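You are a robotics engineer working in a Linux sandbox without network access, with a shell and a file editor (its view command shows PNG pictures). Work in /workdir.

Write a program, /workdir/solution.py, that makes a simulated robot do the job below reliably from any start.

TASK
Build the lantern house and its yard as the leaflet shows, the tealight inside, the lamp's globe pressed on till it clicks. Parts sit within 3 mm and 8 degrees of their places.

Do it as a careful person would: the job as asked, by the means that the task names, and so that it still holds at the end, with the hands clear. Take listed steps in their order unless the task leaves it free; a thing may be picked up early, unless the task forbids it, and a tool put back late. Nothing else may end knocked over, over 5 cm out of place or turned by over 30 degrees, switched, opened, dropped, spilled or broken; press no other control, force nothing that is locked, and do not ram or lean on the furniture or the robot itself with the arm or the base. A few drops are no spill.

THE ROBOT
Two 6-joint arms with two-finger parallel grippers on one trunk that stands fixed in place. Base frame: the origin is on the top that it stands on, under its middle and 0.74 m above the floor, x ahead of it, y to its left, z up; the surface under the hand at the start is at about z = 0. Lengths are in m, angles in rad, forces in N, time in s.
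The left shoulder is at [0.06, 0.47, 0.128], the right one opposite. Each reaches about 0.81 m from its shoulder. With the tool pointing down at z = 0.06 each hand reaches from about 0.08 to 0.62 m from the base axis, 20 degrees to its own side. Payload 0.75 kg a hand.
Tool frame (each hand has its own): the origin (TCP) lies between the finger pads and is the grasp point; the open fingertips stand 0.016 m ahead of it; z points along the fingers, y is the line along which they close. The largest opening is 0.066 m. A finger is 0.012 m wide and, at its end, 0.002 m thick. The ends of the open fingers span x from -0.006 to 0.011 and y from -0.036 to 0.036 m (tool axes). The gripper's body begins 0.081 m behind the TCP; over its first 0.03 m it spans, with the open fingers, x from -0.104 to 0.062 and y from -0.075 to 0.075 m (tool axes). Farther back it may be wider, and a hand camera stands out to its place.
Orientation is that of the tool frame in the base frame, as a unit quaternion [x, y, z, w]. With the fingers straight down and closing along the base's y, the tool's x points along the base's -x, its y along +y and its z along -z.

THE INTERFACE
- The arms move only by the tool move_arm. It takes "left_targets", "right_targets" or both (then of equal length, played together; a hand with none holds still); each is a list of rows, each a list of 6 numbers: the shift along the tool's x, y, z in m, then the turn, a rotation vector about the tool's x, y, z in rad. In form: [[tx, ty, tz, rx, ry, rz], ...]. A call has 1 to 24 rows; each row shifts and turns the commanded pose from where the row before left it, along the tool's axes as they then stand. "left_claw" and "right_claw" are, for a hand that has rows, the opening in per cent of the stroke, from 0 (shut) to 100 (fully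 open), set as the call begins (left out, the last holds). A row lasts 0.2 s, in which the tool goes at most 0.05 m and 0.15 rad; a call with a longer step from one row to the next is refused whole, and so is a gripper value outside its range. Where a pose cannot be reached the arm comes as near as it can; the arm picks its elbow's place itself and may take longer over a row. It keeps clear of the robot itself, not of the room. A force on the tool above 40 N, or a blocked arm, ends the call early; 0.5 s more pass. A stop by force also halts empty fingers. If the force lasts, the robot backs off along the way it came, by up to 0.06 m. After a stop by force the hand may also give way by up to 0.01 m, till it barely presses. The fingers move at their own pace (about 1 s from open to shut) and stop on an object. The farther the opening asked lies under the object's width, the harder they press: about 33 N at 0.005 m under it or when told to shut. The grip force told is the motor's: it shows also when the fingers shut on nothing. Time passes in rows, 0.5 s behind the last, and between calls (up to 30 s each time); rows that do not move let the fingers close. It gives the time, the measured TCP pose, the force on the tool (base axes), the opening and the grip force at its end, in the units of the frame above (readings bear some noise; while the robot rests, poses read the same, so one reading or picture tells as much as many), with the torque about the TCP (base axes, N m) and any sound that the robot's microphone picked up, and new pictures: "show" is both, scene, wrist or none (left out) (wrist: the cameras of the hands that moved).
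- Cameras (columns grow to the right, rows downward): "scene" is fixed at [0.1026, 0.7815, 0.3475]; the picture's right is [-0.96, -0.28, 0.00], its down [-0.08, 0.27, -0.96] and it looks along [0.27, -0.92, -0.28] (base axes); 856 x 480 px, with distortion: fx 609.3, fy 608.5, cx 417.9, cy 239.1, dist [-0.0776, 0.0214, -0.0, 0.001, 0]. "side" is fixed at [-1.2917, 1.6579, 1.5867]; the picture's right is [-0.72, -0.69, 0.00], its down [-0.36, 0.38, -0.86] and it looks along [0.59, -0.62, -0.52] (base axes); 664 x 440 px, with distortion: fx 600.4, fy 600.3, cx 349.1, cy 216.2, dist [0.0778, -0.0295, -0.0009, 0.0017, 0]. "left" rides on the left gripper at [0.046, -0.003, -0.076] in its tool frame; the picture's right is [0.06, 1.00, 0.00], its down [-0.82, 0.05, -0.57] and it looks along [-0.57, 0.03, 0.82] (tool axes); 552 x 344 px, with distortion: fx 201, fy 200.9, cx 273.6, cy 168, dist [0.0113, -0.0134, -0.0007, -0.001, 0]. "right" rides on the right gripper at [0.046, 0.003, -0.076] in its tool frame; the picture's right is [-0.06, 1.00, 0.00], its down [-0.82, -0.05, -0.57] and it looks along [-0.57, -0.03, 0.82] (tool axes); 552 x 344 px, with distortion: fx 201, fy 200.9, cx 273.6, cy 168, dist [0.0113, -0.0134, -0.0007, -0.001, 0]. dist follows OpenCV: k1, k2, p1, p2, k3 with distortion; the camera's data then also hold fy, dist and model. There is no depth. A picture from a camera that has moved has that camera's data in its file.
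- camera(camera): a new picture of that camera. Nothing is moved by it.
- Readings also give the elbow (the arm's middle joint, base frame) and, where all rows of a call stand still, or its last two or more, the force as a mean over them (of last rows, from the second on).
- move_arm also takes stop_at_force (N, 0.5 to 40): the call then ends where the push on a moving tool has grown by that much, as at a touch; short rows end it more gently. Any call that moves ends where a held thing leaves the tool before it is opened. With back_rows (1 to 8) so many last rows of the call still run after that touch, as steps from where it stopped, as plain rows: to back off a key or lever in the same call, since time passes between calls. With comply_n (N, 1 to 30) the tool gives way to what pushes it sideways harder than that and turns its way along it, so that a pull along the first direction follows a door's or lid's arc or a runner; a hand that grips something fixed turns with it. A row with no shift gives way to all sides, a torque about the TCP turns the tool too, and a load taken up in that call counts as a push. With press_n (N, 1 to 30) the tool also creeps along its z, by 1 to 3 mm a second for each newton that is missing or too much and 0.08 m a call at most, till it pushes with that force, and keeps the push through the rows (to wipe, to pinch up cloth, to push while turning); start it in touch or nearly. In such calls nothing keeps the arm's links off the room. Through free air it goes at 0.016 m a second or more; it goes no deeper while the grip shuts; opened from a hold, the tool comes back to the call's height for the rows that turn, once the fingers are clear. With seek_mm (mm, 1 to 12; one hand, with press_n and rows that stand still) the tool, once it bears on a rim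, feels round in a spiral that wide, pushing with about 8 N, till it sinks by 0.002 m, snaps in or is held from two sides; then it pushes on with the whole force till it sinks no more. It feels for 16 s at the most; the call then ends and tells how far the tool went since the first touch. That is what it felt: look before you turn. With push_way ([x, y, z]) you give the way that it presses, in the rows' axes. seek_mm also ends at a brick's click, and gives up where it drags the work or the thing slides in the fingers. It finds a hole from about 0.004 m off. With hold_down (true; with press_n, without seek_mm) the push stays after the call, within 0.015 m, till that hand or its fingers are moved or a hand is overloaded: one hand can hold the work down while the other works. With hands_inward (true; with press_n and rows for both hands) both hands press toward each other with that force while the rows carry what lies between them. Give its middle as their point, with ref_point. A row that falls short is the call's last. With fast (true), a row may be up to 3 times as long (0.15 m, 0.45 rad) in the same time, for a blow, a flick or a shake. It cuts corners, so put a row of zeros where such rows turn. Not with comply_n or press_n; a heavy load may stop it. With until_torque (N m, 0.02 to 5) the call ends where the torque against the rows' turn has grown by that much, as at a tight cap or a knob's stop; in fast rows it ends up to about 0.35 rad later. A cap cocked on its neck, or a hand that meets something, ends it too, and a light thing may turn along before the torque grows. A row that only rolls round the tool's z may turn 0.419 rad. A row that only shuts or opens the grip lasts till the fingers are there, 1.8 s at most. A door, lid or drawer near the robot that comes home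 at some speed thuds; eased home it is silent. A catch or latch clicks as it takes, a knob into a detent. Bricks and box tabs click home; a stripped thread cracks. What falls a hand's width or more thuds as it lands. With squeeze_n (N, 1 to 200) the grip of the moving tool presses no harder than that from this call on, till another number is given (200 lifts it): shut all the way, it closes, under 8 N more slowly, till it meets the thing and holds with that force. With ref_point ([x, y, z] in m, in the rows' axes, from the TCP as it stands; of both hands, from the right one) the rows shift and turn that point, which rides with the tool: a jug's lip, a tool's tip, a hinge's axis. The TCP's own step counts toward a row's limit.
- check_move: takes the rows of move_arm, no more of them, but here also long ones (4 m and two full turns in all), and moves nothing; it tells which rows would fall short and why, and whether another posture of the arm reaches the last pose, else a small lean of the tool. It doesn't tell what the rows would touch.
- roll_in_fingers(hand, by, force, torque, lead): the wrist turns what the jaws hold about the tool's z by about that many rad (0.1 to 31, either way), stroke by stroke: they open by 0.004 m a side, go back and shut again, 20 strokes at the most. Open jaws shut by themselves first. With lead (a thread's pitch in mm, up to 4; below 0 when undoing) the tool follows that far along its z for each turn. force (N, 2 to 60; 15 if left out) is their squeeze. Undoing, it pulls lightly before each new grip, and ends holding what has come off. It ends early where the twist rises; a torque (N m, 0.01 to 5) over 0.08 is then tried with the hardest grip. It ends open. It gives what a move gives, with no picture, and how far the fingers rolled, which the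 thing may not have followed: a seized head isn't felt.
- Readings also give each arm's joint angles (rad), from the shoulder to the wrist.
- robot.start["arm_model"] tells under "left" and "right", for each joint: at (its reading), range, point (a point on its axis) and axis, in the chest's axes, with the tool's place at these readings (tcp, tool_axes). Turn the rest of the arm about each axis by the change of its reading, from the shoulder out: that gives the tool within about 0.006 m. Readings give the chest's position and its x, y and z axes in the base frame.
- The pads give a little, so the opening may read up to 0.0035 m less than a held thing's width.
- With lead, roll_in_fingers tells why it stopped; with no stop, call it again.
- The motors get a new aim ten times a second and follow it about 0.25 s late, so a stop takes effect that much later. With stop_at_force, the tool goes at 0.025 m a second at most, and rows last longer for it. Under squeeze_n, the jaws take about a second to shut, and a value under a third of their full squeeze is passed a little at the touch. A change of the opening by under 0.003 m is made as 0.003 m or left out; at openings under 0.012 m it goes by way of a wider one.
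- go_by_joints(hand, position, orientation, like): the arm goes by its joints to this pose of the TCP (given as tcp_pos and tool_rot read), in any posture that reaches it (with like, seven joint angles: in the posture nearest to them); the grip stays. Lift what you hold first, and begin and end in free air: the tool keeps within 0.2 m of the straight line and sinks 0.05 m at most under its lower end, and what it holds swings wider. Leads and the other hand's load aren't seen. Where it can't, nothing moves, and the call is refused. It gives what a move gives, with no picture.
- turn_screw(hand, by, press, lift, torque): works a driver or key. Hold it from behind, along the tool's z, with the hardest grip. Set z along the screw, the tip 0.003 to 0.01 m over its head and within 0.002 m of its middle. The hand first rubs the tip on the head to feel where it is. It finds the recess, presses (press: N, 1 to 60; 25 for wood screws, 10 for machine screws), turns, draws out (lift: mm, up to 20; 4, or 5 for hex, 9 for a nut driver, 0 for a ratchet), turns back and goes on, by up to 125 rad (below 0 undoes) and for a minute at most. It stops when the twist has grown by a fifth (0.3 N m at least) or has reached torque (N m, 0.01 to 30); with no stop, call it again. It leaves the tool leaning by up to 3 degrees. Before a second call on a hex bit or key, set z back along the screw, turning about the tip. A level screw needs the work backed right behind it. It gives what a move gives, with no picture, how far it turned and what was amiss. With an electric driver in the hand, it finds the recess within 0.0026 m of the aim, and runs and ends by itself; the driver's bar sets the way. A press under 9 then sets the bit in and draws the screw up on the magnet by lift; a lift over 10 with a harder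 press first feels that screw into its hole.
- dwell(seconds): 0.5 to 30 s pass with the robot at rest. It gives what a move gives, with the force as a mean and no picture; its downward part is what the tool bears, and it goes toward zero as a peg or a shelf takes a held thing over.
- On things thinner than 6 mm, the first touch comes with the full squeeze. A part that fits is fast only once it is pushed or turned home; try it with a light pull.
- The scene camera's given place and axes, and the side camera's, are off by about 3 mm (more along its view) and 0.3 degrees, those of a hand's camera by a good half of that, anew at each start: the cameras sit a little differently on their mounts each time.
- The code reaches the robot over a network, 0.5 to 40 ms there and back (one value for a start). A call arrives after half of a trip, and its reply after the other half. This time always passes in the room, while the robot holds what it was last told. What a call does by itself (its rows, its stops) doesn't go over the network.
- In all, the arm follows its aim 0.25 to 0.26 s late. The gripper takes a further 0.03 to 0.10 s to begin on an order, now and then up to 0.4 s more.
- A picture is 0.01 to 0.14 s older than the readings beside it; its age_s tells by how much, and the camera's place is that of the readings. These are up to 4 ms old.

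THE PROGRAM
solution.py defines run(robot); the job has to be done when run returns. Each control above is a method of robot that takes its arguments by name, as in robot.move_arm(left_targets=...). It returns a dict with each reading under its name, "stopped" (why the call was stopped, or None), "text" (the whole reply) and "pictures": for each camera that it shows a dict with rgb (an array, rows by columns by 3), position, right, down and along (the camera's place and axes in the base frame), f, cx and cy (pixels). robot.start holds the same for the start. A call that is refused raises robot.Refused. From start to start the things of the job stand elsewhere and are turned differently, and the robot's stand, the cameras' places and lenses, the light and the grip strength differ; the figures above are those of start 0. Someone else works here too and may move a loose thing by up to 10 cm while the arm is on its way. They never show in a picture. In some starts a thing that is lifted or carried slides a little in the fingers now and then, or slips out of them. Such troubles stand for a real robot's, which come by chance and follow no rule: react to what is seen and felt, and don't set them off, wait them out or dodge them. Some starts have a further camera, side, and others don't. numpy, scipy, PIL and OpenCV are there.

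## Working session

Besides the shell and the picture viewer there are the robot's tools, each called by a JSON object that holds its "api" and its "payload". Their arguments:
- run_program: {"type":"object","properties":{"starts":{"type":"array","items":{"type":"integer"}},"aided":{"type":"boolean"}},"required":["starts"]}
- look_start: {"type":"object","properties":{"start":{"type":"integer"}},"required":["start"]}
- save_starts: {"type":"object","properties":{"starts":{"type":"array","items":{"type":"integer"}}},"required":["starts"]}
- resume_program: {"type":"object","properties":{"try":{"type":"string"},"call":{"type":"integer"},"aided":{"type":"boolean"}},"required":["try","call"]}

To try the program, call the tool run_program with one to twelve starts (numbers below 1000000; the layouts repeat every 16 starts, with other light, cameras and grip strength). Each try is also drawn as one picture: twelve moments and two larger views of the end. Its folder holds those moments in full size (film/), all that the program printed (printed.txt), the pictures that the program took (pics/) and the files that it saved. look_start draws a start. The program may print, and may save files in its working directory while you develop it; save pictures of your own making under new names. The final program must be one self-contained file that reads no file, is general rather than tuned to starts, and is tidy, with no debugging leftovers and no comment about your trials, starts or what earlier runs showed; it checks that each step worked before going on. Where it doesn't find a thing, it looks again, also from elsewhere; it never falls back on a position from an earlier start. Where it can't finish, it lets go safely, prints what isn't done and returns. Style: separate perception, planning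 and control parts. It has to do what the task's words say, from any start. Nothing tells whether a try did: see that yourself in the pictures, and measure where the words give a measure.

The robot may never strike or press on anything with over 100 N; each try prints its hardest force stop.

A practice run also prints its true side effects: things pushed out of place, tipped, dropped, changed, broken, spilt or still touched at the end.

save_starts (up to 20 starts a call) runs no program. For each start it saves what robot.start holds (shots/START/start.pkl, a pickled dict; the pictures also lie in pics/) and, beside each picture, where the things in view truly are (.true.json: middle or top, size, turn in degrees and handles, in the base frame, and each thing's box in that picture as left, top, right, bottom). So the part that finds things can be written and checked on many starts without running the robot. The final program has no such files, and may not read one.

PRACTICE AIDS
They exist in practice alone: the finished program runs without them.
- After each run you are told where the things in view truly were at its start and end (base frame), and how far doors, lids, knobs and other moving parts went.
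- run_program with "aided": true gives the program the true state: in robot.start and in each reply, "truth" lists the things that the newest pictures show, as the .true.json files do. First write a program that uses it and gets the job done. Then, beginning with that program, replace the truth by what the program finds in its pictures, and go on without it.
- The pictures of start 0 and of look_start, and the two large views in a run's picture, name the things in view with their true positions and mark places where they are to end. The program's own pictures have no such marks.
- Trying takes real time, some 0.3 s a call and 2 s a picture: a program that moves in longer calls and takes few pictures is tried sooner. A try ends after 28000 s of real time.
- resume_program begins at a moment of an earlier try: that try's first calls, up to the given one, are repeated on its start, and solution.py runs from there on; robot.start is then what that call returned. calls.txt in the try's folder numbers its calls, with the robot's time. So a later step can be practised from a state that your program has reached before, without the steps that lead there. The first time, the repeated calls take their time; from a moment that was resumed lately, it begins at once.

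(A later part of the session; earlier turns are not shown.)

```bash
cd /workdir/dev; cat p5_world.py p6_finding.py
```

```text
from p4_kinematics import *
#--
# =====================================================================================
# Perception: what is known about the hands and the parts
# =====================================================================================

SIDES = ("left", "right")
EYE = np.eye(4)
PLATE_PLAY = spread_of((0.6, 0.6, 0.1), (0.04, 0.04, 0.25))


class Kind:
    """A kind of part: its shape, which stands on its origin, and the turns that leave it looking the same."""

    def __init__(self, solids, turns=2):
        self.shape, self.flat, self.round = Shape(solids, 1.0), turns == 2, turns > 2
        self.turns = np.array([turn(Z, 360 * k / turns) for k in range(turns)])
        self.box = np.array([self.shape.boxes[:, 0].min(0) + 0.1, self.shape.boxes[:, 1].max(0) - 0.1])
        self.middle, self.radius = self.box.mean(0), np.linalg.norm(self.box[1] - self.box[0]) / 2
        points = self.shape.points
        self.points = points[np.unique(np.round(points / 4), axis=0, return_index=True)[1]]
        corners = np.concatenate([solid.quads.reshape(-1, 3) for solid in solids])
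        corners = corners[np.unique(np.round(corners, 1), axis=0, return_index=True)[1]]
        self.rim = np.concatenate([corners[ConvexHull(corners).vertices], self.points[::1 + len(self.points) // 150]])
        self.top = 1e3 - min(self.shape.cast(np.array([x, 0, 1e3]), -Z[None] + 1e-9)[0][0] for x in (0, 4.2))
        self.skin = None

    def nearest(self, place, like):
        """Of the poses that look the same as this one, that which is nearest to another."""
        r = (inverse(place) @ like)[:3, :3]
        angle = np.degrees(np.arctan2(r[1, 0] - r[0, 1], r[0, 0] + r[1, 1]))
        step = 360 / len(self.turns)
        return place @ turn(Z, angle if self.round else step * np.round(angle / step))


ROUND = 24
TEALIGHT = Kind(tealight_solids(), ROUND)
DOOR_WALL = Kind(wall_solids(73, ()))
BACK_WALL = Kind(wall_solids(73, (-14, 14)))
SHORT_WALL = Kind(wall_solids(57, (0,)))
TABBED_FIR = Kind(tabbed_fir_solids())
POINTED_FIR = Kind(pointed_fir_solids())
FENCE = Kind(fence_solids())
LAMP = Kind(lamp_solids(), ROUND)
GLOBE = Kind(globe_solids(), ROUND)
ROOF = Kind(roof_solids(), 1)
CHIMNEY = Kind(chimney_solids(), ROUND)


class Part:
    """One part: where the leaflet wants it, on which other part it sits, and where it is, if that is known."""

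    def __init__(self, name, kind, wanted, place=None, seat=None, after=()):
        self.name, self.kind, self.wanted, self.place, self.seat = name, kind, wanted, place, seat
        self.after = [*after, seat] if seat else after
        self.hand, self.in_hand, self.width = None, None, None
        self.last_seen = None
        self.measured, self.placed = place is not None, False

    @property
    def pose(self):
        return self.hand.tool @ self.in_hand if self.hand else self.place

    @property
    def middle(self):
        return self.last_seen if self.pose is None else apply(self.pose, self.kind.middle)

    @property
    def goal(self):
        """Its place on the part that bears it, as that one really stands."""
        if not (self.seat and self.seat.placed):
            return self.wanted
        return self.seat.kind.nearest(self.seat.place, self.seat.wanted) @ inverse(self.seat.wanted) @ self.wanted

    def error(self):
        """How many millimetres it is beside and above its place in the leaflet, and how many degrees off."""
        off = to_vector(inverse(self.wanted) @ self.kind.nearest(self.pose, self.wanted))
        return np.array([np.hypot(*off[:2]), abs(off[2]), np.degrees(np.linalg.norm(off[3:]))])

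    def lose(self):
        self.last_seen = self.middle
        self.hand, self.place, self.measured, self.placed = None, None, False, False


def leaflet():
    """The parts in the order in which they go in, with their places in the kit's holders."""
    def at(x, y, z, yaw=90):
        return shift(x, y, z) @ turn(Z, yaw)

    sunk = PLATE_TOP - SLOT_DEPTH
    tealight = Part("tealight", TEALIGHT, at(HOUSE_X, 0, PLATE_TOP))
    walls = [Part(f"wall {i + 1}", kind, at(HOUSE_X + x, y, PLATE_TOP, yaw), at(-158 + 68 * i, 320, MAT_TOP), after=[tealight])
             for i, (kind, x, y, yaw) in enumerate(((DOOR_WALL, -32, 0, 90), (BACK_WALL, 32, 0, 90),
                                                    (SHORT_WALL, 0, -40, 0), (SHORT_WALL, 0, 40, 0)))]
    tabbed = [Part(f"tabbed fir half {i + 1}", TABBED_FIR, at(x, y, sunk - 1), at(-88 + 68 * i, -215, MAT_TOP))
              for i, (x, y) in enumerate(FIR_SLOTS)]
    pointed = [Part(f"pointed fir half {i + 1}", POINTED_FIR, at(x, y, PLATE_TOP, 0), at(-88 + 68 * i, -320, MAT_TOP), tabbed[i])
               for i, (x, y) in enumerate(FIR_SLOTS)]
    fences = [Part(f"fence {i + 1}", FENCE, at(x, y, sunk, yaw), at(-22 - 68 * i, 210, HOLDER_TOP - SLOT_DEPTH))
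              for i, (x, y, yaw) in enumerate(FENCE_SLOTS)]
    lamp = Part("lamp post", LAMP, at(*LAMP_HOLE, sunk), at(-168, -260, HOLDER_TOP - SLOT_DEPTH))
    globe = Part("globe", GLOBE, lamp.wanted @ shift(z=74.7 + 8.1), seat=lamp)
    roof = Part("roof", ROOF, at(HOUSE_X, 0, PLATE_TOP + WALL_HEIGHT - 7, -90), after=walls)
    chimney = Part("chimney", CHIMNEY, roof.wanted @ shift(34, 0, 53.2), seat=roof)
    return [tealight, *walls, *tabbed, *pointed, *fences, lamp, globe, roof, chimney]


def opposite(side):
    return SIDES[side == "left"]


def read_pose(reply, side):
    return pose(np.array(reply[side + "_tcp_pos"]) * 1000, Rotation.from_quat(reply[side + "_tool_rot"]).as_matrix())


def finger_scene(prefix, tool, opening):
    return {f"{prefix} {name} {side}": (shapes[side], tool @ shift(y=side * opening / 2))
            for name, shapes in (("finger", FINGERS), ("knuckle", KNUCKLES)) for side in (1, -1)}


def link_pose(start, end, across):
    along = unit(end - start)
    return pose(start, np.c_[np.cross(across, along), across, along])


class Hand:
    """What is known about one arm."""

    def __init__(self, start, side, base):
        self.side, self.chain = side, Chain(start, side)
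        self.read(start)
        picture = Picture(start["pictures"][side])
        told = inverse(picture.told) @ self.reading
        fit = Fit([(picture, finger_scene("own", told, self.opening), told)], ["own finger 1", "own finger -1"],
                  spread_of(2, 0.2), blind=("arm",)).search().refine()
        self.calibration = Calibration(self.chain, base, inverse(told @ fit.motion))
        self.seen_at, self.residue = self.q, EYE

    def read(self, reply):
        self.reading = read_pose(reply, self.side)
        self.q = self.chain.solve(self.reading)
        if np.isnan(self.q).any():
            self.q = np.array(reply[self.side + "_joint angles"])[READ_JOINTS] * self.chain.signs
        self.opening = reply[self.side + "_grip_width"] * 1000
        self.force = np.array(reply[self.side + "_wrist_force"], float)

    def holds(self, part):
        return self.opening > 0.5 * part.width

    def correction(self):
        """What the last picture showed beyond the calibration; it holds near that posture."""
        return from_vector(to_vector(self.residue) * np.exp(-np.sum((self.q - self.seen_at) ** 2) / 0.3))

    @property
    def tool(self):
        return self.calibration.tool(self.q) @ self.correction()

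    def solve(self, tool):
        return self.calibration.solve(tool @ inverse(self.correction()))

    def scene(self):
        _, points, axes = self.calibration.links(self.q)
        tool = self.tool
        return {**finger_scene(self.side, tool, self.opening), self.side + " hand": (HAND_BODY, tool),
                self.side + " base": (ARM_BASE, pose(points[1])),
                self.side + " upper arm": (LINK, link_pose(points[1], points[2], axes[1])),
                self.side + " forearm": (LINK, link_pose(points[2], points[4], axes[1]))}


class View:
    """A picture, and the pose of the kit's frame in its camera's."""

    def __init__(self, picture, frame, scene):
        self.picture, self.frame, self.others = picture, frame, scene

    def scene(self, **changes):
        return {name: (shape, self.frame @ place) for name, (shape, place) in {**self.others, **changes}.items()}

    @property
    def eye(self):
        return inverse(self.frame)[:3, 3]


class World:
    """The kit, the parts and the hands, in the kit's frame."""

    def __init__(self, start):
        self.parts = leaflet()
        self.hands, self.trunk = {}, None
        picture = Picture(start["pictures"]["scene"])
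        self.scene_frame = inverse(picture.told) @ shift(400)
        for tries, blurs, spread in ((6000, (6, 4, 2.5, 1.5), spread_of((60, 60, 3), (0.4, 0.4, 4))),
                                     (1500, (3, 1.5, 1), spread_of(6, 0.7))):
            view = View(picture, self.scene_frame, self.scene())
            fit = Fit([(picture, view.scene(), view.frame)], list(view.others), spread).search(tries, blurs).refine()
            self.scene_frame = view.frame @ fit.motion
        self.match = fit.match
        base = inverse(self.scene_frame) @ inverse(picture.told)
        self.trunk = shift(*base[:2, 3]) @ turn(Z, np.degrees(np.arctan2(base[1, 0], base[0, 0])))
        self.hands = {side: Hand(start, side, self.trunk) for side in SIDES}

    def read(self, reply):
        for hand in self.hands.values():
            hand.read(reply)

    def part(self, name):
        return next(part for part in self.parts if part.name == name)

    def scene(self):
        scene = {name: (shape, EYE) for name, shape in FIXTURES.items()}
        scene.update({part.name: (part.kind.shape, part.pose) for part in self.parts if part.pose is not None})
        for hand in self.hands.values():
            scene.update(hand.scene())
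        if self.hands:
            scene["trunk"] = (TRUNK, self.trunk)
        return scene

    def view(self, camera, data):
        """Takes in a picture. A hand's camera finds its own pose from the kit, which calibrates that arm."""
        picture = Picture(data)
        if camera not in self.hands:
            view = View(picture, self.scene_frame, self.scene())
            fit = Fit([(picture, view.scene(), view.frame)], list(FIXTURES), spread_of(1, 0.1)).refine((3, 2))
            view.frame = self.scene_frame = view.frame @ fit.motion
            return view
        hand = self.hands[camera]
        expected, spread = hand.calibration.expect(hand.q)
        view = View(picture, inverse(expected), self.scene())
        carried = [name for name in view.others if name.startswith(camera)]
        carried += [part.name for part in self.parts if part.hand is hand]
        blur = picture.f * np.sqrt(np.trace(spread[3:, 3:]) + np.trace(spread[:3, :3]) / 200 ** 2)
        fit = Fit([(picture, view.scene(), EYE)], list(FIXTURES), 4 * spread)
        if blur > 1.2:
            rough = Fit(fit.views, [name for name in view.others if name not in carried], 2 * spread)
            fit.motion = rough.search(*((4000, (6, 4, 2.5, 1.5, 1)) if blur > 6 else (600, (2.5, 1.5, 1)))).motion
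        fit.refine((5, 3, 2) if blur > 1.2 else (3, 2))
        hand.seen_at, hand.residue = hand.q, EYE
        view.match, view.count, view.moved = fit.match, fit.count, to_vector(fit.motion)  #dbg
        if fit.match > 0.45 and fit.count > 40:
            found = expected @ inverse(fit.motion)
            hand.calibration.learn(hand.q, found, fit.spread)
            # The plate has some play between its cleats, and it is the plate that the parts have to meet.
            play = Fit([(picture, fit.scene(fit.views[0]), inverse(found))], ["plate"], PLATE_PLAY).refine((2.5, 2))
            view.moved = np.r_[to_vector(play.motion)[:2], play.count, 0, 0, to_vector(play.motion)[5]]  #dbg
            found = inverse(play.motion) @ found
            hand.residue = inverse(hand.calibration.tool(hand.q)) @ found @ inverse(hand.calibration.mount)
        view.frame, view.others = inverse(hand.tool @ hand.calibration.mount), self.scene()
        return view


def fit_part(views, part, place, spread, pivot=None, search=False):
    """Fits a part's pose to some views. The spread is in the part's own axes, about the pivot."""
    centre = place @ pose(part.kind.middle if pivot is None else pivot)
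    seen = [(view.picture, view.scene(**{part.name: (part.kind.shape, place)}), view.frame @ centre) for view in views]
    near, wide, far = (Fit(seen, [part.name], spread, gap=2.0) for _ in range(3))
    fits = [wide.refine((4, 2.5, 2))]
    if search and wide.match < 0.85:
        fits += [near.refine((2, 2)), far.search().refine((3, 2))]
    fit = max(fits, key=Fit.support)
    fit.pose = centre @ fit.motion @ inverse(centre) @ place
    note('fit', part.name, 'm', fit.match, 'n', fit.count, vec(to_vector(fit.motion)), 'sd', vec(np.sqrt(np.diag(fit.spread))))  #dbg
    return fit
from p5_world import *
#--
# =====================================================================================
# Perception: finding a part that may lie anywhere, by its colours
# =====================================================================================

STRIDE = 3
BLIND = [MATERIAL[name] for name in ("unknown", "hand", "arm")]
SEARCH_AREA = np.array([(-470.0, -405.0), (125.0, 405.0)])
UPRIGHTS = np.array([turn(axis, angle)[:3, :3] for axis, angle in ((X, 0), (X, 180), (X, 90), (X, -90), (Y, 90), (Y, -90))])


def tones(rgb):
    """Brightness and two hues, in which a change of light is a shift."""
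    logs = np.log(np.asarray(rgb, np.float32) + 6)
    return np.stack([logs.mean(-1), logs[..., 0] - logs[..., 1], logs[..., 2] - logs[..., 1]], -1)


def likeness(seen, tone):
    hue = 0.035 + 0.1 * np.abs(tone[1:]) + 0.04 * max(0, 4.6 - tone[0])
    off = (seen - tone.astype(np.float32)) / np.r_[0.3, hue].astype(np.float32)
    off[..., 0] = np.maximum(off[..., 0], -0.6 * off[..., 0])
    return (1 + np.einsum("...i,...i", off, off) / 8) ** -4


def even_ways(count):
    """Directions spread evenly over the sphere."""
    height, around = (np.arange(count) + 0.5) * 2 / count - 1, np.arange(count) * 2.399963
    return np.c_[np.sqrt(1 - height[:, None] ** 2) * np.c_[np.cos(around), np.sin(around)], height]


class Skin:
    """Points all over a shape's surface, and the directions from which each is hidden."""

    def __init__(self, shape, count=260):
        quads, normals, materials = (np.concatenate([getattr(solid, name) for solid in shape.solids])
                                     for name in ("quads", "normals", "materials"))
        areas = np.linalg.norm(np.cross(quads[:, 2] - quads[:, 0], quads[:, 3] - quads[:, 1]), axis=1) / 2
        counts = np.ceil(areas / areas.sum() * count - 0.02).astype(int)
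        face = np.repeat(np.arange(len(quads)), counts)
        u, v = (np.arange(len(face))[:, None] * k % 1 for k in (0.754878, 0.569840))
        a, b, c, d = quads[face].transpose(1, 0, 2)
        self.points = (1 - v) * (a + u * (b - a)) + v * (d + u * (c - d))
        stretch = np.linalg.norm(np.cross((1 - v) * (b - a) + v * (c - d), (1 - u) * (d - a) + u * (c - b)), axis=1)
        self.areas = areas[face] * stretch / np.maximum(np.bincount(face, stretch)[face], 1e-9)
        self.normals, self.materials = normals[face], materials[face]
        self.ways = even_ways(100)
        self.shown = np.array([shape.cast(eye, (self.points - eye) / 1e3)[0] > 1e3 - 0.01 for eye in 1e3 * self.ways])
        self.shown |= (self.ways @ self.normals.T < 0.05) & self.shown.any(0)
        self.area = np.mean(self.shown * np.maximum(self.ways @ self.normals.T, 0) @ self.areas)
        self.centre = np.average(self.points, axis=0, weights=self.areas)
        shares = np.bincount(self.materials, self.areas * self.shown.mean(0))
        self.main = np.flatnonzero(shares > 0.2 * shares.sum())


class Evidence:
    """How much each pixel of a view speaks for a part's materials, against what else is known to be there."""

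    def __init__(self, view, part):
        self.view, self.kind, picture = view, part.kind, view.picture
        if part.kind.skin is None:
            part.kind.skin = Skin(part.kind.shape)
        skin = part.kind.skin
        grid = np.mgrid[1:picture.height:STRIDE, 1:picture.width:STRIDE][::-1].transpose(1, 2, 0)
        self.flat = picture.flat(grid).reshape(grid.shape)
        scene = {name: item for name, item in view.scene().items() if name != part.name}
        depth, material = (a.reshape(grid.shape[:2]) for a in cast(scene, self.flat.reshape(-1, 2))[:2])
        self.depth = np.minimum(depth, 5000).astype(np.float32)
        seen = tones(cv2.GaussianBlur(picture.rgb, (0, 0), 0.7))
        coarse, known = seen[1::STRIDE, 1::STRIDE], tones(PALETTE)
        basis = np.isin(material, [MATERIAL[name] for name in ("mat", "snow", "table")])
        if basis.any():
            seen -= np.median((coarse - known[material])[basis], axis=0)
        seen[(picture.rgb.max(2) > 246) & (picture.rgb.min(2) > 175)] = known[MATERIAL["snow"]]
        usual = 0
        for m in np.setdiff1d(material, BLIND):
            plenty = np.sum(material == m) > 1500
            tone = np.median(coarse[material == m], axis=0) if plenty else known[m]
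            usual = np.maximum(usual, self._spread(material == m) * likeness(seen, tone))
        clear = 1 - self._spread(np.isin(material, BLIND))
        alike = {m: likeness(seen, known[m]) for m in np.unique(skin.materials)}
        main = np.max([alike[m] for m in skin.main], axis=0)
        self.promise = clear * (main - usual)
        self.layers = np.zeros((len(PALETTE), picture.height, picture.width), np.float32)
        for m, like in alike.items():
            telling = np.maximum(np.log((0.06 + like) / (0.06 + np.maximum(main, usual))), 0)
            self.layers[m] = clear * (np.log((0.06 + like) / (0.02 + usual)) + 2.5 * telling)

    def _spread(self, mask):
        """A coarse mask, grown a little, at the picture's size."""
        grown = cv2.dilate(mask.astype(np.uint8), np.ones((3, 3), np.uint8))
        return grown.repeat(STRIDE, 0).repeat(STRIDE, 1)[:self.view.picture.height, :self.view.picture.width]

    def spots(self, count):
        """Where the view has most of the part's colours."""
        skin, picture = self.kind.skin, self.view.picture
        rays = np.dstack([self.flat, np.ones(self.depth.shape)]) @ self.view.frame[:3, :3]
        ground = self.view.eye + rays * self.depth[..., None]
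        allowed = ((ground[..., :2] > SEARCH_AREA[0]) & (ground[..., :2] < SEARCH_AREA[1])).all(2) & (ground[..., 2] < 160)
        if not allowed.any():
            return []
        size = 0.5 * np.sqrt(skin.area) * picture.f / np.median(self.depth[allowed])
        merit = cv2.GaussianBlur(np.maximum(self.promise, -0.1), (0, 0), 0.7 * size)[1::STRIDE, 1::STRIDE] * allowed
        out = []
        while len(out) < count and merit.max() > 0.08:
            at = np.unravel_index(merit.argmax(), merit.shape)
            out.append(ground[at] + unit(self.view.eye - ground[at]) * min(10, self.kind.radius / 3))
            merit[np.linalg.norm(ground - ground[at], axis=2) < 1.3 * self.kind.radius] = 0
        return out

    def scores(self, poses):
        """For each pose, the evidence that the part's outline covers, for each of its usual area."""
        skin, picture = self.kind.skin, self.view.picture
        places = self.view.frame @ poses
        ways = unit(np.linalg.inv(places)[:, :3, 3] - self.kind.middle)
        weights = skin.shown[(ways @ skin.ways.T).argmax(1)] * np.maximum(ways @ skin.normals.T, 0) * skin.areas
        rows, columns = np.nonzero(weights)
        points = placed_points(places, skin.points)[rows, columns]
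        flat = np.clip(points[:, :2] / np.maximum(points[:, 2:], 1), -picture.extent, picture.extent)
        u, v = (picture.pixels(flat) + 0.5).astype(int).T
        inside = (u >= 0) & (u < picture.width - 2) & (v >= 0) & (v < picture.height - 2)
        u, v = u * inside, v * inside
        inside &= points[:, 2] < self.depth[v // STRIDE, u // STRIDE] + 10
        values = self.layers[skin.materials[columns], v, u] * inside * weights[rows, columns]
        return np.bincount(rows, values, len(poses)) / skin.area


def merits(evidences, poses):
    """How well these poses explain the views; lying low and standing upright count in a pose's favour."""
    heights = placed_points(poses, evidences[0].kind.skin.centre[None])[:, 0, 2]
    scores = np.mean([evidence.scores(poses) for evidence in evidences], axis=0)
    return scores - 0.015 * (heights - MAT_TOP) + 0.1 * np.maximum(poses[:, 2, 2], 0) ** 20


def search_pose(evidences, spot, room, rng, count=1600):
    """The pose in which a part that rests near a spot best explains the views."""
    kind = evidences[0].kind

    def rested(rotations, middles):
        poses = np.tile(EYE, (len(middles), 1, 1))
        poses[:, :3, :3], poses[:, :3, 3] = rotations, middles - rotations @ kind.middle
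        points = placed_points(poses, kind.rim)
        poses[:, 2, 3] += (room.heights_at(points) - points[..., 2]).max(1)
        return poses, merits(evidences, poses)

    rotations = about(2, rng.uniform(0, 2 * np.pi, count)) @ UPRIGHTS[rng.integers(6, size=count)]
    rotations[::3] = Rotation.from_quat(rng.normal(size=(count, 4))).as_matrix()[::3]
    poses, values = rested(rotations, spot + rng.normal(size=(count, 3)) * 0.3 * kind.radius)
    lying = (poses[:, 2, :3] @ UPRIGHTS[:, 2].T).argmax(1)
    poses = poses[np.concatenate([np.argsort(-values + 100 * (lying != k))[:4] for k in range(6)])]
    for stage, scale in enumerate(np.geomspace(0.45, 0.03, 14)):
        shape = (len(poses), 24, 1)
        sizes = scale * rng.random(shape) * (np.arange(24) > 0)[:, None]
        twists = rng.normal(size=(*shape[:2], 3)) * sizes * np.where(rng.random(shape) < 0.5, Z, 1.5)
        twists[:, -2:, 2] += np.pi
        twists[:, 1:7] = rng.normal(size=(len(poses), 6, 3)) * 1.5
        rotations = Rotation.from_rotvec(twists.reshape(-1, 3)).as_matrix() @ poses[:, :3, :3].repeat(24, 0)
        middles = placed_points(poses, kind.middle[None]) + rng.normal(size=twists.shape) * sizes * kind.radius / 2
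        poses, values = rested(rotations, middles.reshape(-1, 3))
        best = values.reshape(-1, 24).argmax(1) + 24 * np.arange(shape[0])
        poses = poses[best[np.argsort(-values[best])][:max(6, 24 - 2 * stage)]]
    return poses[0]


def globe_by_hole(evidences, centre):
    """The globe's pose with its hole where the views show one, or None."""
    ways, darkness = even_ways(1500), np.zeros(1500)
    for evidence in evidences:
        points = apply(evidence.view.frame, centre + 8.1 * ways)
        layer = cv2.GaussianBlur(evidence.layers[MATERIAL["socket"]], (0, 0), 0.8)
        seen = evidence.view.picture.sample(layer, points[:, :2] / points[:, 2:])[:, 0]
        darkness += (ways @ unit(evidence.view.eye - centre) > 0.3) * np.maximum(seen - 4, 0)
    if darkness.max() < 1.5:
        return None
    return pose(centre, Rotation.align_vectors([darkness @ ways], [-Z])[0].as_matrix())


def resting_spread(place, slide, spin, lift, tilt):
    """The spread, in a part's own axes, of a part that may have slid and spun on what it rests on."""
    axes = adjoint(pose(rotation=place[:3, :3].T))
    return axes @ spread_of((slide, slide, lift), (tilt, tilt, spin)) @ axes.T


def levelled(kind, place, room):
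    """The pose set level on the even surface that bears it, if it is nearly so, or None."""
    axis = np.abs(place[2, :3]).argmax()
    up, middle = place[:3, axis] * np.sign(place[2, axis]), pose(apply(place, kind.middle))
    if angle_between(up, Z) > 8 or axis != (1 if kind.flat else 2):
        return None
    level = middle @ pose(rotation=Rotation.align_vectors([Z], [up])[0].as_matrix()) @ inverse(middle) @ place
    points = apply(level, kind.rim)
    foot = points[points[:, 2] < points[:, 2].min() + 0.5]
    heights = room.heights_at(foot)
    drop = foot[:, 2].min() - heights.max()
    return shift(z=-drop) @ level if abs(drop) < 2.5 and np.mean(heights > heights.max() - 0.5) > 0.7 else None


def fit_resting(views, part, place, room, spread, search=False):
    """Fits a part that rests in the room, held level where it stands on an even surface."""
    fit = fit_part(views, part, place, resting_spread(place, *spread), search=search)
    level = None if part.kind is GLOBE else levelled(part.kind, fit.pose, room)
    if level is None:
        return fit
    even = fit_part(views, part, level, resting_spread(level, 1, 2, 0.2, 0.2))
    return even if even.match > 0.85 * fit.match else fit


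def find_part(views, part, room, rng, spots=None):
    """The best fit of a part that rests somewhere in the last of these views, or None."""
    evidences = [Evidence(view, part) for view in views]
    fits = []
    for spot in evidences[-1].spots(3) if spots is None else spots:
        first = search_pose(evidences, spot, room, rng)
        by_hole = globe_by_hole(evidences, first[:3, 3]) if part.kind is GLOBE else None
        places = [first if by_hole is None else by_hole]
        places += [first @ turn(Z, 180)] if part.kind is ROOF else []
        for place in places:
            fit = fit_resting(views, part, place, room, (2, 5, 0.7, 4))
            fit.merit = merits(evidences, fit.pose[None])[0] * (0.3 + fit.match)
            fits += [fit] if fit.match > 0.45 and fit.merit > 0.3 and fit.count > 10 else []
        if fits and fits[-1].match > 0.8 and fits[-1].merit > 2:
            break
    return max(fits, key=lambda fit: fit.merit, default=None)
```

```bash
cd /workdir/dev; cat p7_planning.py p8_grips.py
```

```text
from p6_finding import *
#--
# =====================================================================================
# Planning: free room, routes and viewpoints
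# =====================================================================================

CELL = 2.0
MAP_ORIGIN, MAP_SIZE = np.array([-560.0, -660.0]), (420, 660)
MARGINS = (26.0, 18.0, 12.0, 8.0, 5.0, 3.0, 1.0, 0.0)
ELBOW_REACH_Y = 525.0


def heights_of(shape, place):
    """The cells of the map that a shape covers, and its height over each."""
    corners = apply(place, np.concatenate([solid.quads.reshape(-1, 3) for solid in shape.solids]))
    low, high = (np.clip((edge[:2] - MAP_ORIGIN) / CELL + pad, 0, MAP_SIZE).astype(int)
                 for edge, pad in ((corners.min(0), 0), (corners.max(0), 2)))
    cells = np.s_[low[0]:high[0], low[1]:high[1]]
    grid = np.mgrid[cells].transpose(1, 2, 0) * CELL + MAP_ORIGIN
    above = np.array([*corners.mean(0)[:2], 1e5])
    rays = (np.c_[grid.reshape(-1, 2), np.zeros(grid[..., 0].size)] - above) / above[2]
    depth = shape.cast(apply(inverse(place), above), rays @ place[:3, :3])[0]
    return cells, np.maximum(above[2] - depth, 0).reshape(grid.shape[:2])


def surface_points(corners, spacing):
    """Points on the surface of a solid given by the four corners of each of its two ends."""
    a = np.array(corners, float)[:, (0, 1, 3, 2)].reshape(2, 2, 2, 3)
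    steps = [np.linspace(0, 1, 2 + int(np.linalg.norm(np.diff(a, axis=k), axis=-1).mean() / spacing)) for k in range(3)]
    grid = np.stack(np.meshgrid(*steps), -1).reshape(-1, 3)
    u, v, w = (np.c_[1 - t, t] for t in grid[((grid == 0) | (grid == 1)).any(1)].T)
    return np.einsum("ni,nj,nk,ijkx->nx", u, v, w, a)


def block_points(x, y, length, width, low, high, spacing):
    return surface_points([[(*p, z) for p in rectangle(x, y, length, width)] for z in (low, high)], spacing)


FINGER_POINTS = np.concatenate([surface_points([finger_section(FINGERTIP), finger_section(-8)], 4),
                                surface_points([finger_section(-8), finger_section(-43)], 7),
                                block_points(0, 16.5, 52, 23, -73, -43, 11)])
BODY_POINTS = np.concatenate([block_points(*size, 16) for size in HAND_BLOCKS])
FINGER_BALLS = np.array([(3, 1, 11, 7), (2, 3, 1, 10), (1, 7, -13, 15), (0, 12, -32, 23), (0, 16, -57, 29)], float)
BODY_BALLS = np.array([(0, -55, -85, 31), (0, -19, -85, 33), (0, 19, -85, 33), (0, 55, -85, 31), (46, 0, -91, 24),
                       (-82, 0, -109, 36), (-40, 0, -114, 26), (0, 0, -122, 38), (0, 0, -162, 38)], float)


def finger_points(opening):
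    finger = FINGER_POINTS + (0, opening / 2, 0)
    return np.concatenate([finger, finger * (1, -1, 1)])


def hand_balls(opening):
    finger = FINGER_BALLS + (0, opening / 2, 0, 0)
    return np.concatenate([finger, finger * (1, -1, 1, 1), BODY_BALLS])


def gap_between(a, b):
    """The least gap between two sets of balls, (..., n, 4) and (..., m, 4)."""
    apart = a[..., :, None, :3] - b[..., None, :, :3]
    return (np.sqrt(np.einsum("...i,...i", apart, apart)) - a[..., :, None, 3] - b[..., None, :, 3]).min((-2, -1))


def chunks(items, size):
    return [items[first:first + size] for first in range(0, len(items), size)]


def with_radius(points, radius):
    return np.concatenate([points, np.broadcast_to(radius, points.shape[:-1])[..., None]], -1)


class Room:
    """The heights of all that stands on the table, grown by several margins and at least up to a floor."""

    def __init__(self, heights, floor):
        self.heights, heights = heights, np.maximum(heights, floor)
        self.grown = [cv2.dilate(heights, np.ones((2 * int(np.ceil(m / CELL)) + 1,) * 2, np.uint8)).ravel() + m
                      for m in MARGINS]

    @staticmethod
    def cells(points):
        i, j = (np.clip((points[..., k] - MAP_ORIGIN[k]) / CELL + 0.5, 0, MAP_SIZE[k] - 1).astype(np.int32) for k in (0, 1))
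        return i * MAP_SIZE[1] + j

    def heights_at(self, points):
        return self.heights.ravel()[self.cells(points)]

    def clearance(self, points):
        """The widest margin that all points of each set, (sets, n, 3), keep."""
        cells, z = self.cells(points).ravel(), points[..., 2].ravel()
        out, within = np.full(len(points), MARGINS[0]), np.arange(len(z))
        for grown, less in zip(self.grown, (*MARGINS[1:], -1)):
            within = within[z[within] < grown[cells[within]]]
            out[within // points.shape[1]] = less
        return out


class Mover:
    """One arm as the planner sees it: its opening and load, and the room and the other arm to keep clear of."""

    def __init__(self, hand, room, opening, load=None, other=None):
        self.hand, self.room, self.other = hand, room, other
        self.points, self.balls = np.concatenate([finger_points(opening), BODY_POINTS]), hand_balls(opening)
        if load is not None:
            kind, in_hand = load
            self.points = np.concatenate([self.points, apply(in_hand, kind.points)])
            self.balls = np.concatenate([[(*apply(in_hand, kind.middle), kind.radius)], self.balls])

    def bodies(self, q):
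        """The tool's poses, and balls that cover the hand and the arm."""
        tool, joints, _ = self.hand.calibration.links(q)
        share = np.linspace(0, 1, 7)[:, None]
        shoulder, elbow, wrist = (joints[..., k, None, :] for k in (1, 2, 4))
        links = np.concatenate([with_radius(shoulder + share * (elbow - shoulder), np.r_[75, [48] * 6]),
                                with_radius(elbow + share[1:] * (wrist - elbow), 36)], -2)
        return tool, with_radius(placed_points(tool, self.balls[:, :3]), self.balls[:, 3]), links

    def ease(self, q):
        """How far, in radians, each posture is from the joints' ends and the arm's singular postures."""
        chain = self.hand.chain
        room = np.minimum(q - chain.limits[:, 0], chain.limits[:, 1] - q).min(-1) - 0.08
        room = np.minimum(room, np.minimum(q[..., 2] - chain.straight - 0.3, q[..., 4] - 0.25))
        elbow = self.hand.calibration.links(np.nan_to_num(q))[1][..., 2, :]
        room = np.minimum(room, np.minimum((ELBOW_REACH_Y - np.abs(elbow[..., 1])) / 100, q[..., 1] + 0.55))
        return np.nan_to_num(room, nan=-1.0)

    def clearance(self, q):
        """The least gap to anything, for an array of postures."""
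        q = np.nan_to_num(q)
        tool, hand, links = self.bodies(q)
        gap = self.room.clearance(placed_points(tool, self.points))
        gap = np.minimum(gap, self.room.clearance(links[:, 8:, :3] - (0, 0, 36)))
        gap = np.minimum(gap, gap_between(hand[:, :-2], links[:, :-2]) + 10)
        return gap if self.other is None else np.minimum(gap, self.apart(q))

    def apart(self, q):
        """The gap to the other arm, less a margin."""
        return gap_between(np.concatenate(self.bodies(q)[1:], -2), self.other) - 10

    def in_sight(self, eyes, target, free=12.0):
        """From which of these places a point is hidden neither by the room nor by the other arm."""
        line = target + np.linspace(0, 1, 80)[:, None] ** 1.5 * (eyes[:, None] - target)
        hidden = line[..., 2] < self.room.heights_at(line)
        if self.other is not None:
            balls = self.other[np.linalg.norm(self.other[:, :3] - target, axis=1) > self.other[:, 3]]
            hidden |= (np.linalg.norm(line[:, :, None] - balls[:, :3], axis=3) < 0.8 * balls[:, 3]).any(2)
        return ~(hidden & (np.linalg.norm(line - target, axis=2) > free)).any(1)

    def travel(self, a, b):
        """About how many millimetres the hand goes between postures."""
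        return np.linalg.norm((b - a) * (450, 450, 350, 170, 200, 110), axis=-1)

    def backed_off(self, tool, way, least=15):
        """The tool's pose as far back along a way as it takes to be clear, and can be reached."""
        tools = np.array([pose(-back * way) @ tool for back in range(least, least + 100, 5)])
        q = self.hand.solve(tools)
        reached = np.logical_and.accumulate((self.ease(q) > 0) | (np.arange(len(q)) == 0))
        return tools[np.minimum(self.clearance(q[reached]), 12).argmax()]

    def route(self, start, goal, rng):
        """Postures that lead from one to the other, in straight lines of the joints, or None."""
        ends = np.array([start, goal])
        end_gaps, end_ease = self.clearance(ends), min(0, self.ease(ends).min())
        known = {}

        def free(i, j):
            if (i, j) not in known:
                line = np.linspace(nodes[i], nodes[j], 2 + int(self.travel(nodes[i], nodes[j]) / 14))
                away = np.maximum(self.travel(line[:, None], ends) - 15 - 5 * np.clip(end_gaps, 3, 12), 0)
                needed = np.minimum((end_gaps - 0.1 + 0.12 * away).min(1), 17.9)
                known[i, j] = self.ease(line).min() >= end_ease - 0.05 and (self.clearance(line) >= needed).all()
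            return known[i, j]

        nodes = ends
        if free(0, 1):
            return [goal]
        between = start + rng.choice([0, 0.5, 1], (600, 1)) * (goal - start)
        tools = self.hand.calibration.tool(between + rng.normal(size=(600, 6)) * rng.uniform(0, 0.3, (600, 1)))
        tools[:, :3, 3] += rng.normal(size=(600, 3)) * (25, 25, 0) + rng.uniform(20, 150, (600, 1)) * Z
        tools[:, :3, 3] += rng.uniform(0, 0.3, (600, 1)) * (self.bodies(start)[2][0, :3] - tools[:, :3, 3]) * (1, 1, 0)
        lifted = [end - (0, angle, 0, 0, 0, 0) for end in ends for angle in (0.06, 0.1, 0.15, 0.22, 0.3)]
        vias = np.concatenate([lifted, self.hand.calibration.solve(tools)])
        vias = vias[self.ease(vias) > 0]
        nodes = np.concatenate([ends, vias[self.clearance(vias) >= 18][:120]])
        out, home = self.travel(start, nodes), self.travel(nodes, goal)
        lengths = (out[:, None] + self.travel(nodes[:, None], nodes) + home + 60 * (1 - np.eye(len(nodes))))[2:, 2:]
        for k in np.argsort(lengths, axis=None)[:4000]:
            i, j = np.add(np.unravel_index(k, lengths.shape), 2)
            if free(0, i) and free(j, 1) and (i == j or free(i, j)):
                return [*nodes[[i] if i == j else [i, j]], goal]
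            if len(known) > 500:
                break
        return None


class Planner:
    def __init__(self, world):
        self.world, self.rng = world, np.random.default_rng(0)
        x, y = np.mgrid[:MAP_SIZE[0], :MAP_SIZE[1]] * CELL + MAP_ORIGIN[:, None, None]
        easel = np.where((x > 124) & (np.abs(y) < 430), np.minimum(6 + 1.7 * (x - 124), 340), 0)
        cloths = np.where((np.abs(y) > 408) & (x > -170), 70, 0)
        self.ground = np.maximum(easel, cloths).astype(np.float32)
        bases = [(ARM_BASE, world.trunk @ pose(hand.chain.shoulder)) for hand in world.hands.values()]
        for shape, place in [(shape, EYE) for shape in FIXTURES.values()] + bases + [(TRUNK, world.trunk)]:
            cells, heights = heights_of(shape, place)
            self.ground[cells] = np.maximum(self.ground[cells], heights)
        self.covers, self.rooms = {}, {}

    def room(self, without=()):
        """The room as it stands, but for what is held and the given parts."""
        parts = [part for part in self.world.parts if part.place is not None and not part.hand and part not in without]
        floor = 80 if any(part.kind is ROOF and part.pose is None for part in self.world.parts) else 0
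        keys = (*((part.name, part.place.round(1).tobytes()) for part in parts), floor)
        if keys not in self.rooms:
            heights = self.ground.copy()
            for part, key in zip(parts, keys):
                if key not in self.covers:
                    self.covers[key] = heights_of(part.kind.shape, part.place)
                cells, cover = self.covers[key]
                heights[cells] = np.maximum(heights[cells], cover)
            self.rooms = {**dict(list(self.rooms.items())[-3:]), keys: Room(heights, floor)}
        return self.rooms[keys]

    def mover(self, side, opening=None, without=(), alone=False):
        """An arm with what it holds now."""
        hand = self.world.hands[side]
        load = next(((part.kind, part.in_hand) for part in self.world.parts if part.hand is hand), None)
        mover = Mover(hand, self.room(without), hand.opening if opening is None else opening, load)
        if not alone:
            other = self.mover(opposite(side), without=without, alone=True)
            mover.other = np.concatenate(other.bodies(other.hand.q)[1:])
        return mover

    def viewpoints(self, mover, targets, cost, nearest=110.0, count=12000):
        """Postures, best first, from which a hand's camera sees some points beyond its fingers.

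        cost(ways, distances) rates the directions from the points to the camera.
        """
        rng, calibration, targets = self.rng, mover.hand.calibration, np.reshape(targets, (-1, 3))
        ways = unit(rng.normal(size=(count, 3)))
        ways[:, 2] = np.abs(ways[:, 2])
        distance = nearest + 300 * rng.random(count) ** 2
        spot = unit(np.c_[rng.uniform(-0.4, 0.4, count), rng.uniform(-0.52, -0.33, count), np.ones(count)])
        across = unit(np.cross(ways, rng.normal(size=(count, 3))))
        right = unit(np.cross(Y, spot))
        cameras = np.tile(EYE, (count, 1, 1))
        cameras[:, :3, :3] = (np.stack([across, np.cross(-ways, across), -ways], 2)
                              @ np.stack([right, np.cross(spot, right), spot], 1))
        cameras[:, :3, 3] = targets.mean(0) + ways * distance[:, None]
        q = calibration.solve(cameras @ inverse(calibration.mount))
        index = np.flatnonzero(mover.ease(q) > 0.05)
        index = index[np.argsort(cost(ways[index], distance[index]) + mover.travel(mover.hand.q, q[index]) / 800)]
        for chunk in chunks(index, 150):
            for target in targets:
                chunk = chunk[mover.in_sight(cameras[chunk, :3, 3], target)]
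            if len(chunk):
                yield from q[chunk[mover.clearance(q[chunk]) >= 18]]
from p7_planning import *
#--
# =====================================================================================
# Planning: grips, and the way of a part from hand to hand to its place
# =====================================================================================

PINCH = np.array([3.5, 0.0, 11.5])
HOVER, HANDOVER_COST = 12.0, 5.0


class Grips:
    """The ways to hold a kind of part: the tool's poses in its frame, the widths there, and what each costs.

    A spot is a point between the fingertips, the line along which they close, the width and a cost.
    `rise` is how far the part goes down into its place, `caught` from how far above that its place guides
    it, `shorts` at which heights it may be let go, `lean` by how many degrees it is tipped to get one edge
    in first, and `spare` the room left beside each open finger.
    """

    def __init__(self, kind, spots, rise, caught, shorts=(0,), lean=0, spare=4.5, step=7.5):
        self.kind, self.rise, self.caught, self.shorts, self.lean, self.spare = kind, rise, caught, shorts, lean, spare
        rolls = np.array([turn(Y, a) @ turn(Z, flip) @ pose(-PINCH) for a in np.arange(0, 360, step) for flip in (0, 180)])
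        tools, widths, costs = [], [], []
        for point, closing, width, cost in spots:
            ahead = -Z if abs(closing[2]) < 0.9 else Y
            around = pose(point, np.c_[np.cross(closing, ahead), closing, ahead]) @ rolls
            x, y, z = placed_points(np.linalg.inv(around), kind.points).transpose(2, 0, 1)
            share = (FINGERTIP - z) / 62.4
            beside = (share > 0) & (x > -1.5 - 22.3 * share) & (x < 8.6 + 12.9 * share)
            fits = ~(beside & (np.abs(y) > width / 2 + 6.17 * share + 0.4)).any(1) & (z.min(1) > -62)
            for variant in kind.turns:
                tools.append(variant @ around[fits])
                widths.append(np.full(fits.sum(), width))
                costs.append(cost + np.maximum(0, -10 - z.min(1))[fits] / 80)
        self.tools, self.widths, self.costs = map(np.concatenate, (tools, widths, costs))

    def opening(self, width):
        return np.minimum(width + 2 * self.spare, FULL_OPENING)

    def entry(self, goal, short, tip=0):
        """The part's poses on its way down to where it is let go. It may tip one way (1) or the other (-1)."""
        path, height = [goal @ shift(z=self.rise + 2.5)], self.rise - 4.0
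        if self.lean and tip:
            side = tip * goal[:3, 0]
            edge = goal[:3, 3] + side * self.kind.box[1, 0]
            tipped = pose(edge) @ turn(np.cross(Z, side), self.lean) @ pose(-edge) @ goal
            path = [pose(out * side + (self.rise + up) * Z) @ tipped for out, up in ((-1.2, 2.5), (-1.2, -3.3), (1, -3.3))]
            path.append(pose(0.6 * side + (self.rise - 5.5) * Z) @ goal)
            height = self.rise - 11.0
        last = short or -1.0
        steps = np.linspace(max(height, last), last, 1 + int(max(0, np.ceil((height - last) / 8))))
        return path + [goal @ shift(z=z) for z in steps]


def face_spots(thickness, *places):
    return [((x, 0, z), Y, thickness, cost) for x, z, cost in places]


def edge_spots(z, width, cost=4):
    """Across a flat part that lies on its face."""
    return [((0, 3, z), X, width, cost)]


def wall_grips(kind):
    half = kind.box[1, 0]
    spots = face_spots(5, (0, 52, 0), (0, 56, 0.3), (8, 52, 0.3), (14, 54, 0.8), (half - 11, 32, 2), (half - 11, 12, 2), (0, 12, 2))
    spots += edge_spots(32, 2 * half) if 2 * half < FULL_OPENING else [((0, 3, 32), Z, WALL_HEIGHT, 6)]
    return Grips(kind, spots, WALL_HEIGHT, 46, (0, 8, 16, 28), lean=7)


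GRIPS = {grips.kind: grips for grips in (
    wall_grips(DOOR_WALL), wall_grips(BACK_WALL), wall_grips(SHORT_WALL),
    Grips(TABBED_FIR, face_spots(4, (0, 39, 0), (0, 28, 0), (8, 49, 0.8), (7, 68, 1.5), (0, 8, 3)) + edge_spots(17, 52), SLOT_DEPTH + 1, 7),
    Grips(POINTED_FIR, face_spots(4, (9, 56, 0.3), (10, 36, 0.3), (0, 62, 0.2), (13, 12, 1.5)) + edge_spots(6, 52), 74, 32, (0, 8, 16, 23)),
    Grips(FENCE, face_spots(4, (0, 30.5, 0), (10.5, 30.5, 1), (0, 7, 3), (17, 15, 3)) + edge_spots(25, 48), SLOT_DEPTH, 6),
    Grips(LAMP, [((0, 0, z), Y, 8.2, cost) for z, cost in ((38, 0), (60, 0.5))] + [((0, 0, 15), Y, 15, 1)], SLOT_DEPTH, 6, spare=6, step=15),
    Grips(TEALIGHT, [((0, 0, 16), Y, 37, 0)], 4.8, 3.6, (0, 2), step=3.75),
    Grips(GLOBE, [((0, 0, 0), Y, 20, 0)], 8.3, 5.5, (3,), spare=5, step=15),
    Grips(CHIMNEY, [((0, 0, 13), Y, 16, 0)], 12.8, 8, spare=5, step=15),
    Grips(ROOF, [((x, 0, 47), Y, 13, abs(x) / 8) for x in (0, -10, 10)], 7, 3.5),
)}


def raised(poses, height):
    return shift(z=height) @ poses


def descent(tool):
    """The way down that keeps a thing between the open fingers."""
    return unit(tool[2, 1] * tool[:3, 1] - Z)


def distinct(tools, costs, count):
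    """The cheapest of these tool poses that are not much alike."""
    chosen, costs = [], costs.copy()
    while len(chosen) < count and np.isfinite(costs.min()):
        chosen.append(costs.argmin())
        apart = np.linalg.norm((tools - tools[chosen[-1]])[:, :3] * (1, 1, 1, 0.04), axis=(1, 2))
        costs[apart < 0.6] = np.inf
    return chosen


class Transfers:
    """Rates grips by how well the arms can take a part up with them, pass it on and set it in."""

    def __init__(self, world, planner):
        self.world, self.planner, self.settings = world, planner, {}

    def rate(self, side, part, tools, openings, rise, slack=0):
        """What it costs to have the tool at these poses, and above them by the rise; slack allows close shaves."""
        costs = np.full(len(tools), np.inf)
        hand, room = self.world.hands[side], self.planner.room([part])
        for opening in np.unique(openings):
            mover = Mover(hand, room, opening)
            index = np.flatnonzero((openings == opening) & (tools[:, 2, 2] < 0.3))
            _, first, same = np.unique(tools[index].round(2).reshape(-1, 16) + 0.0, axis=0, return_index=True, return_inverse=True)
            low = tools[index[first]]
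            q, above = hand.solve(low), hand.solve(raised(low, rise))
            ease = np.where(np.abs(q - above).max(1) < 0.9, np.minimum(mover.ease(q), mover.ease(above)), -1)
            cost = np.full(len(low), np.inf)
            for chunk in chunks(np.flatnonzero(ease > -0.06 * slack), 300):
                gap = mover.clearance(q[chunk])
                cost[chunk] = np.where(gap > -slack, 0.25 / (ease[chunk] + 0.08) + 3 / np.maximum(gap, 0.5), np.inf)
            costs[index] = (cost + 0.7 * (1 + low[:, 2, 2]))[same.ravel()]
        return costs

    def taking(self, side, part):
        """The cost of taking the part up with each grip."""
        grips = GRIPS[part.kind]
        tools = part.place @ grips.tools
        slant = np.abs(tools[:, 2, 1])
        costs, level = np.full(len(tools), np.inf), slant < 0.35
        costs[level] = self.rate(side, part, raised(tools[level], 1.0), grips.opening(grips.widths[level]), 35)
        return costs + grips.costs + 3 * slant

    def setting(self, side, part, tools, widths, slack=0):
        """The cost of setting the part in with each grip: for each height of letting go and each of its like poses."""
        grips = GRIPS[part.kind]
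        tools = (part.goal @ part.kind.turns[:, None] @ tools).reshape(-1, 4, 4)
        openings = np.tile(grips.opening(widths), len(part.kind.turns))
        costs = [self.rate(side, part, raised(tools, short), openings, grips.rise + HOVER - short, slack) + short / 16
                 for short in grips.shorts]
        return np.reshape(costs, (len(costs), len(part.kind.turns), -1))

    def entry(self, part, goal, short):
        """The way down into its place that suits the arm which holds a part."""
        mover = Mover(part.hand, self.planner.room([part]), part.hand.opening)

        def merit(path):
            q = part.hand.solve(np.array(path[:4]) @ inverse(part.in_hand))
            return min(mover.ease(q).min() + 0.06, 0.03 * mover.clearance(q).min())

        tipped = max((GRIPS[part.kind].entry(goal, short, tip) for tip in (1, -1)), key=merit)
        return tipped if merit(tipped) > 0 else GRIPS[part.kind].entry(goal, short)

    def worth(self, side, part):
        """The least cost of setting the part in with each of its grips."""
        grips = GRIPS[part.kind]
        if (side, part) not in self.settings:
            self.settings[side, part] = self.setting(side, part, grips.tools, grips.widths).min((0, 1))
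        return self.settings[side, part]

    def first_grip(self, part):
        """The hand and the grip with which to take a part up, or None."""
        grips, self.settings = GRIPS[part.kind], {}
        taking = {side: self.taking(side, part) for side in SIDES}
        direct = {side: taking[side] + self.worth(side, part) for side in SIDES}
        options = [(costs.min(), side, costs.argmin()) for side, costs in direct.items()]
        for hops in (1, 2):
            for side in SIDES:
                for i in distinct(grips.tools, taking[side], 8):
                    if taking[side][i] + hops * HANDOVER_COST + 3 < min(options)[0]:
                        way = self.next_grip(side, part, grips.tools[i], grips.widths[i], hops)
                        options += [(taking[side][i] + way[0], side, i)] if way else []
        cost, side, index = min(options)
        note('plan', part.name, side, cost, 'direct', direct[side][index], apply(grips.tools[index], PINCH), grips.tools[index][:3, 2])  #dbg
        return (side, index) if np.isfinite(cost) else None

    def next_grip(self, giver, part, tool, width, hops):
        """The cost, the other hand's grip and the two arms' postures for passing a part on, or None."""
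        grips, taker = GRIPS[part.kind], opposite(giver)
        worth = self.worth(taker, part)
        if hops == 2:
            ends = self.worth(giver, part) + grips.costs
            worth = np.full(len(ends), np.inf)
            for k in distinct(grips.tools, ends, 4):
                worth = np.minimum(worth, ends[k] + HANDOVER_COST + self.crowding(grips, grips.tools[k], grips.widths[k]))
        costs = worth + grips.costs + HANDOVER_COST + self.crowding(grips, tool, width, np.isfinite(worth))
        options = []
        for j in distinct(grips.tools, costs, 8):
            if not options or costs[j] + 1 < min(options)[0]:
                ease, postures = self.meetings(giver, inverse(tool) @ grips.tools[j])
                options += [(costs[j] + ease[0], j, postures)] if len(ease) else []
        return min(options, default=None)

    @staticmethod
    def crowding(grips, tool, width, among=True):
        """The cost of having the other hand at each grip beside this one; endless where they would touch."""
        others = inverse(tool) @ grips.tools
        costs = np.full(len(others), np.inf)
        own_balls, own_fingers = hand_balls(width), cKDTree(finger_points(width))
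        for other_width in np.unique(grips.widths):
            index = np.flatnonzero(among & (others[:, 2, 2] < 0.4) & (grips.widths == other_width))
            balls = hand_balls(grips.opening(other_width))
            balls = with_radius(placed_points(others[index], balls[:, :3]), balls[:, 3])
            big = own_balls[:, 3] > 20
            index = index[np.minimum(gap_between(balls[:, big], own_balls), gap_between(balls, own_balls[big])) > 12]
            if len(index):
                fingers = np.concatenate([finger_points(other_width), finger_points(grips.opening(other_width)) - 8 * Z])
                gap = own_fingers.query(placed_points(others[index], fingers[fingers[:, 2] > -16]), distance_upper_bound=20)[0].min(1)
                costs[index] = np.where(gap > 5, 10 / np.clip(gap, 5, 20) + 0.5 * others[index, 2, 2], np.inf)
        return costs

    def meetings(self, giver, relative, count=10000):
        """The costs and pairs of postures, best first, at which the taker's tool has this pose in the giver's."""
        rng = self.planner.rng
        movers = [self.planner.mover(side, alone=True) for side in (giver, opposite(giver))]
        tools = np.tile(EYE, (count, 1, 1))
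        tools[:, :3, :3] = Rotation.from_quat(rng.normal(size=(count, 4))).as_matrix()
        tools[:, :3, 3] = rng.uniform((-220, -130, 100), (-110, 130, 240), (count, 3))
        qs = np.array([movers[0].hand.solve(tools), movers[1].hand.solve(tools @ relative)])
        ease = np.minimum(*(mover.ease(q) for mover, q in zip(movers, qs)))
        ease = np.minimum(ease, movers[0].ease(movers[0].hand.solve(tools @ shift(z=-50))))
        ease = np.minimum(ease, movers[1].ease(movers[1].hand.solve(tools @ relative @ shift(z=-70))))
        qs, cost = qs[:, ease > 0.05], (0.3 / (np.abs(ease) + 0.08) + tools[:, 2, 3] / 200)[ease > 0.05]
        best = np.argsort(cost)[:120]
        if not len(best):
            return [], []
        qs, cost = qs[:, best], cost[best]
        (_, hand, links), (_, other_hand, other_links) = (mover.bodies(q) for mover, q in zip(movers, qs))
        gap = np.minimum(gap_between(links, np.concatenate([other_hand, other_links], 1)), gap_between(hand, other_links))
        clear = (gap > 25) & (np.minimum(*(mover.clearance(q) for mover, q in zip(movers, qs))) >= 26)
        return cost[clear], qs[:, clear].transpose(1, 0, 2)
```

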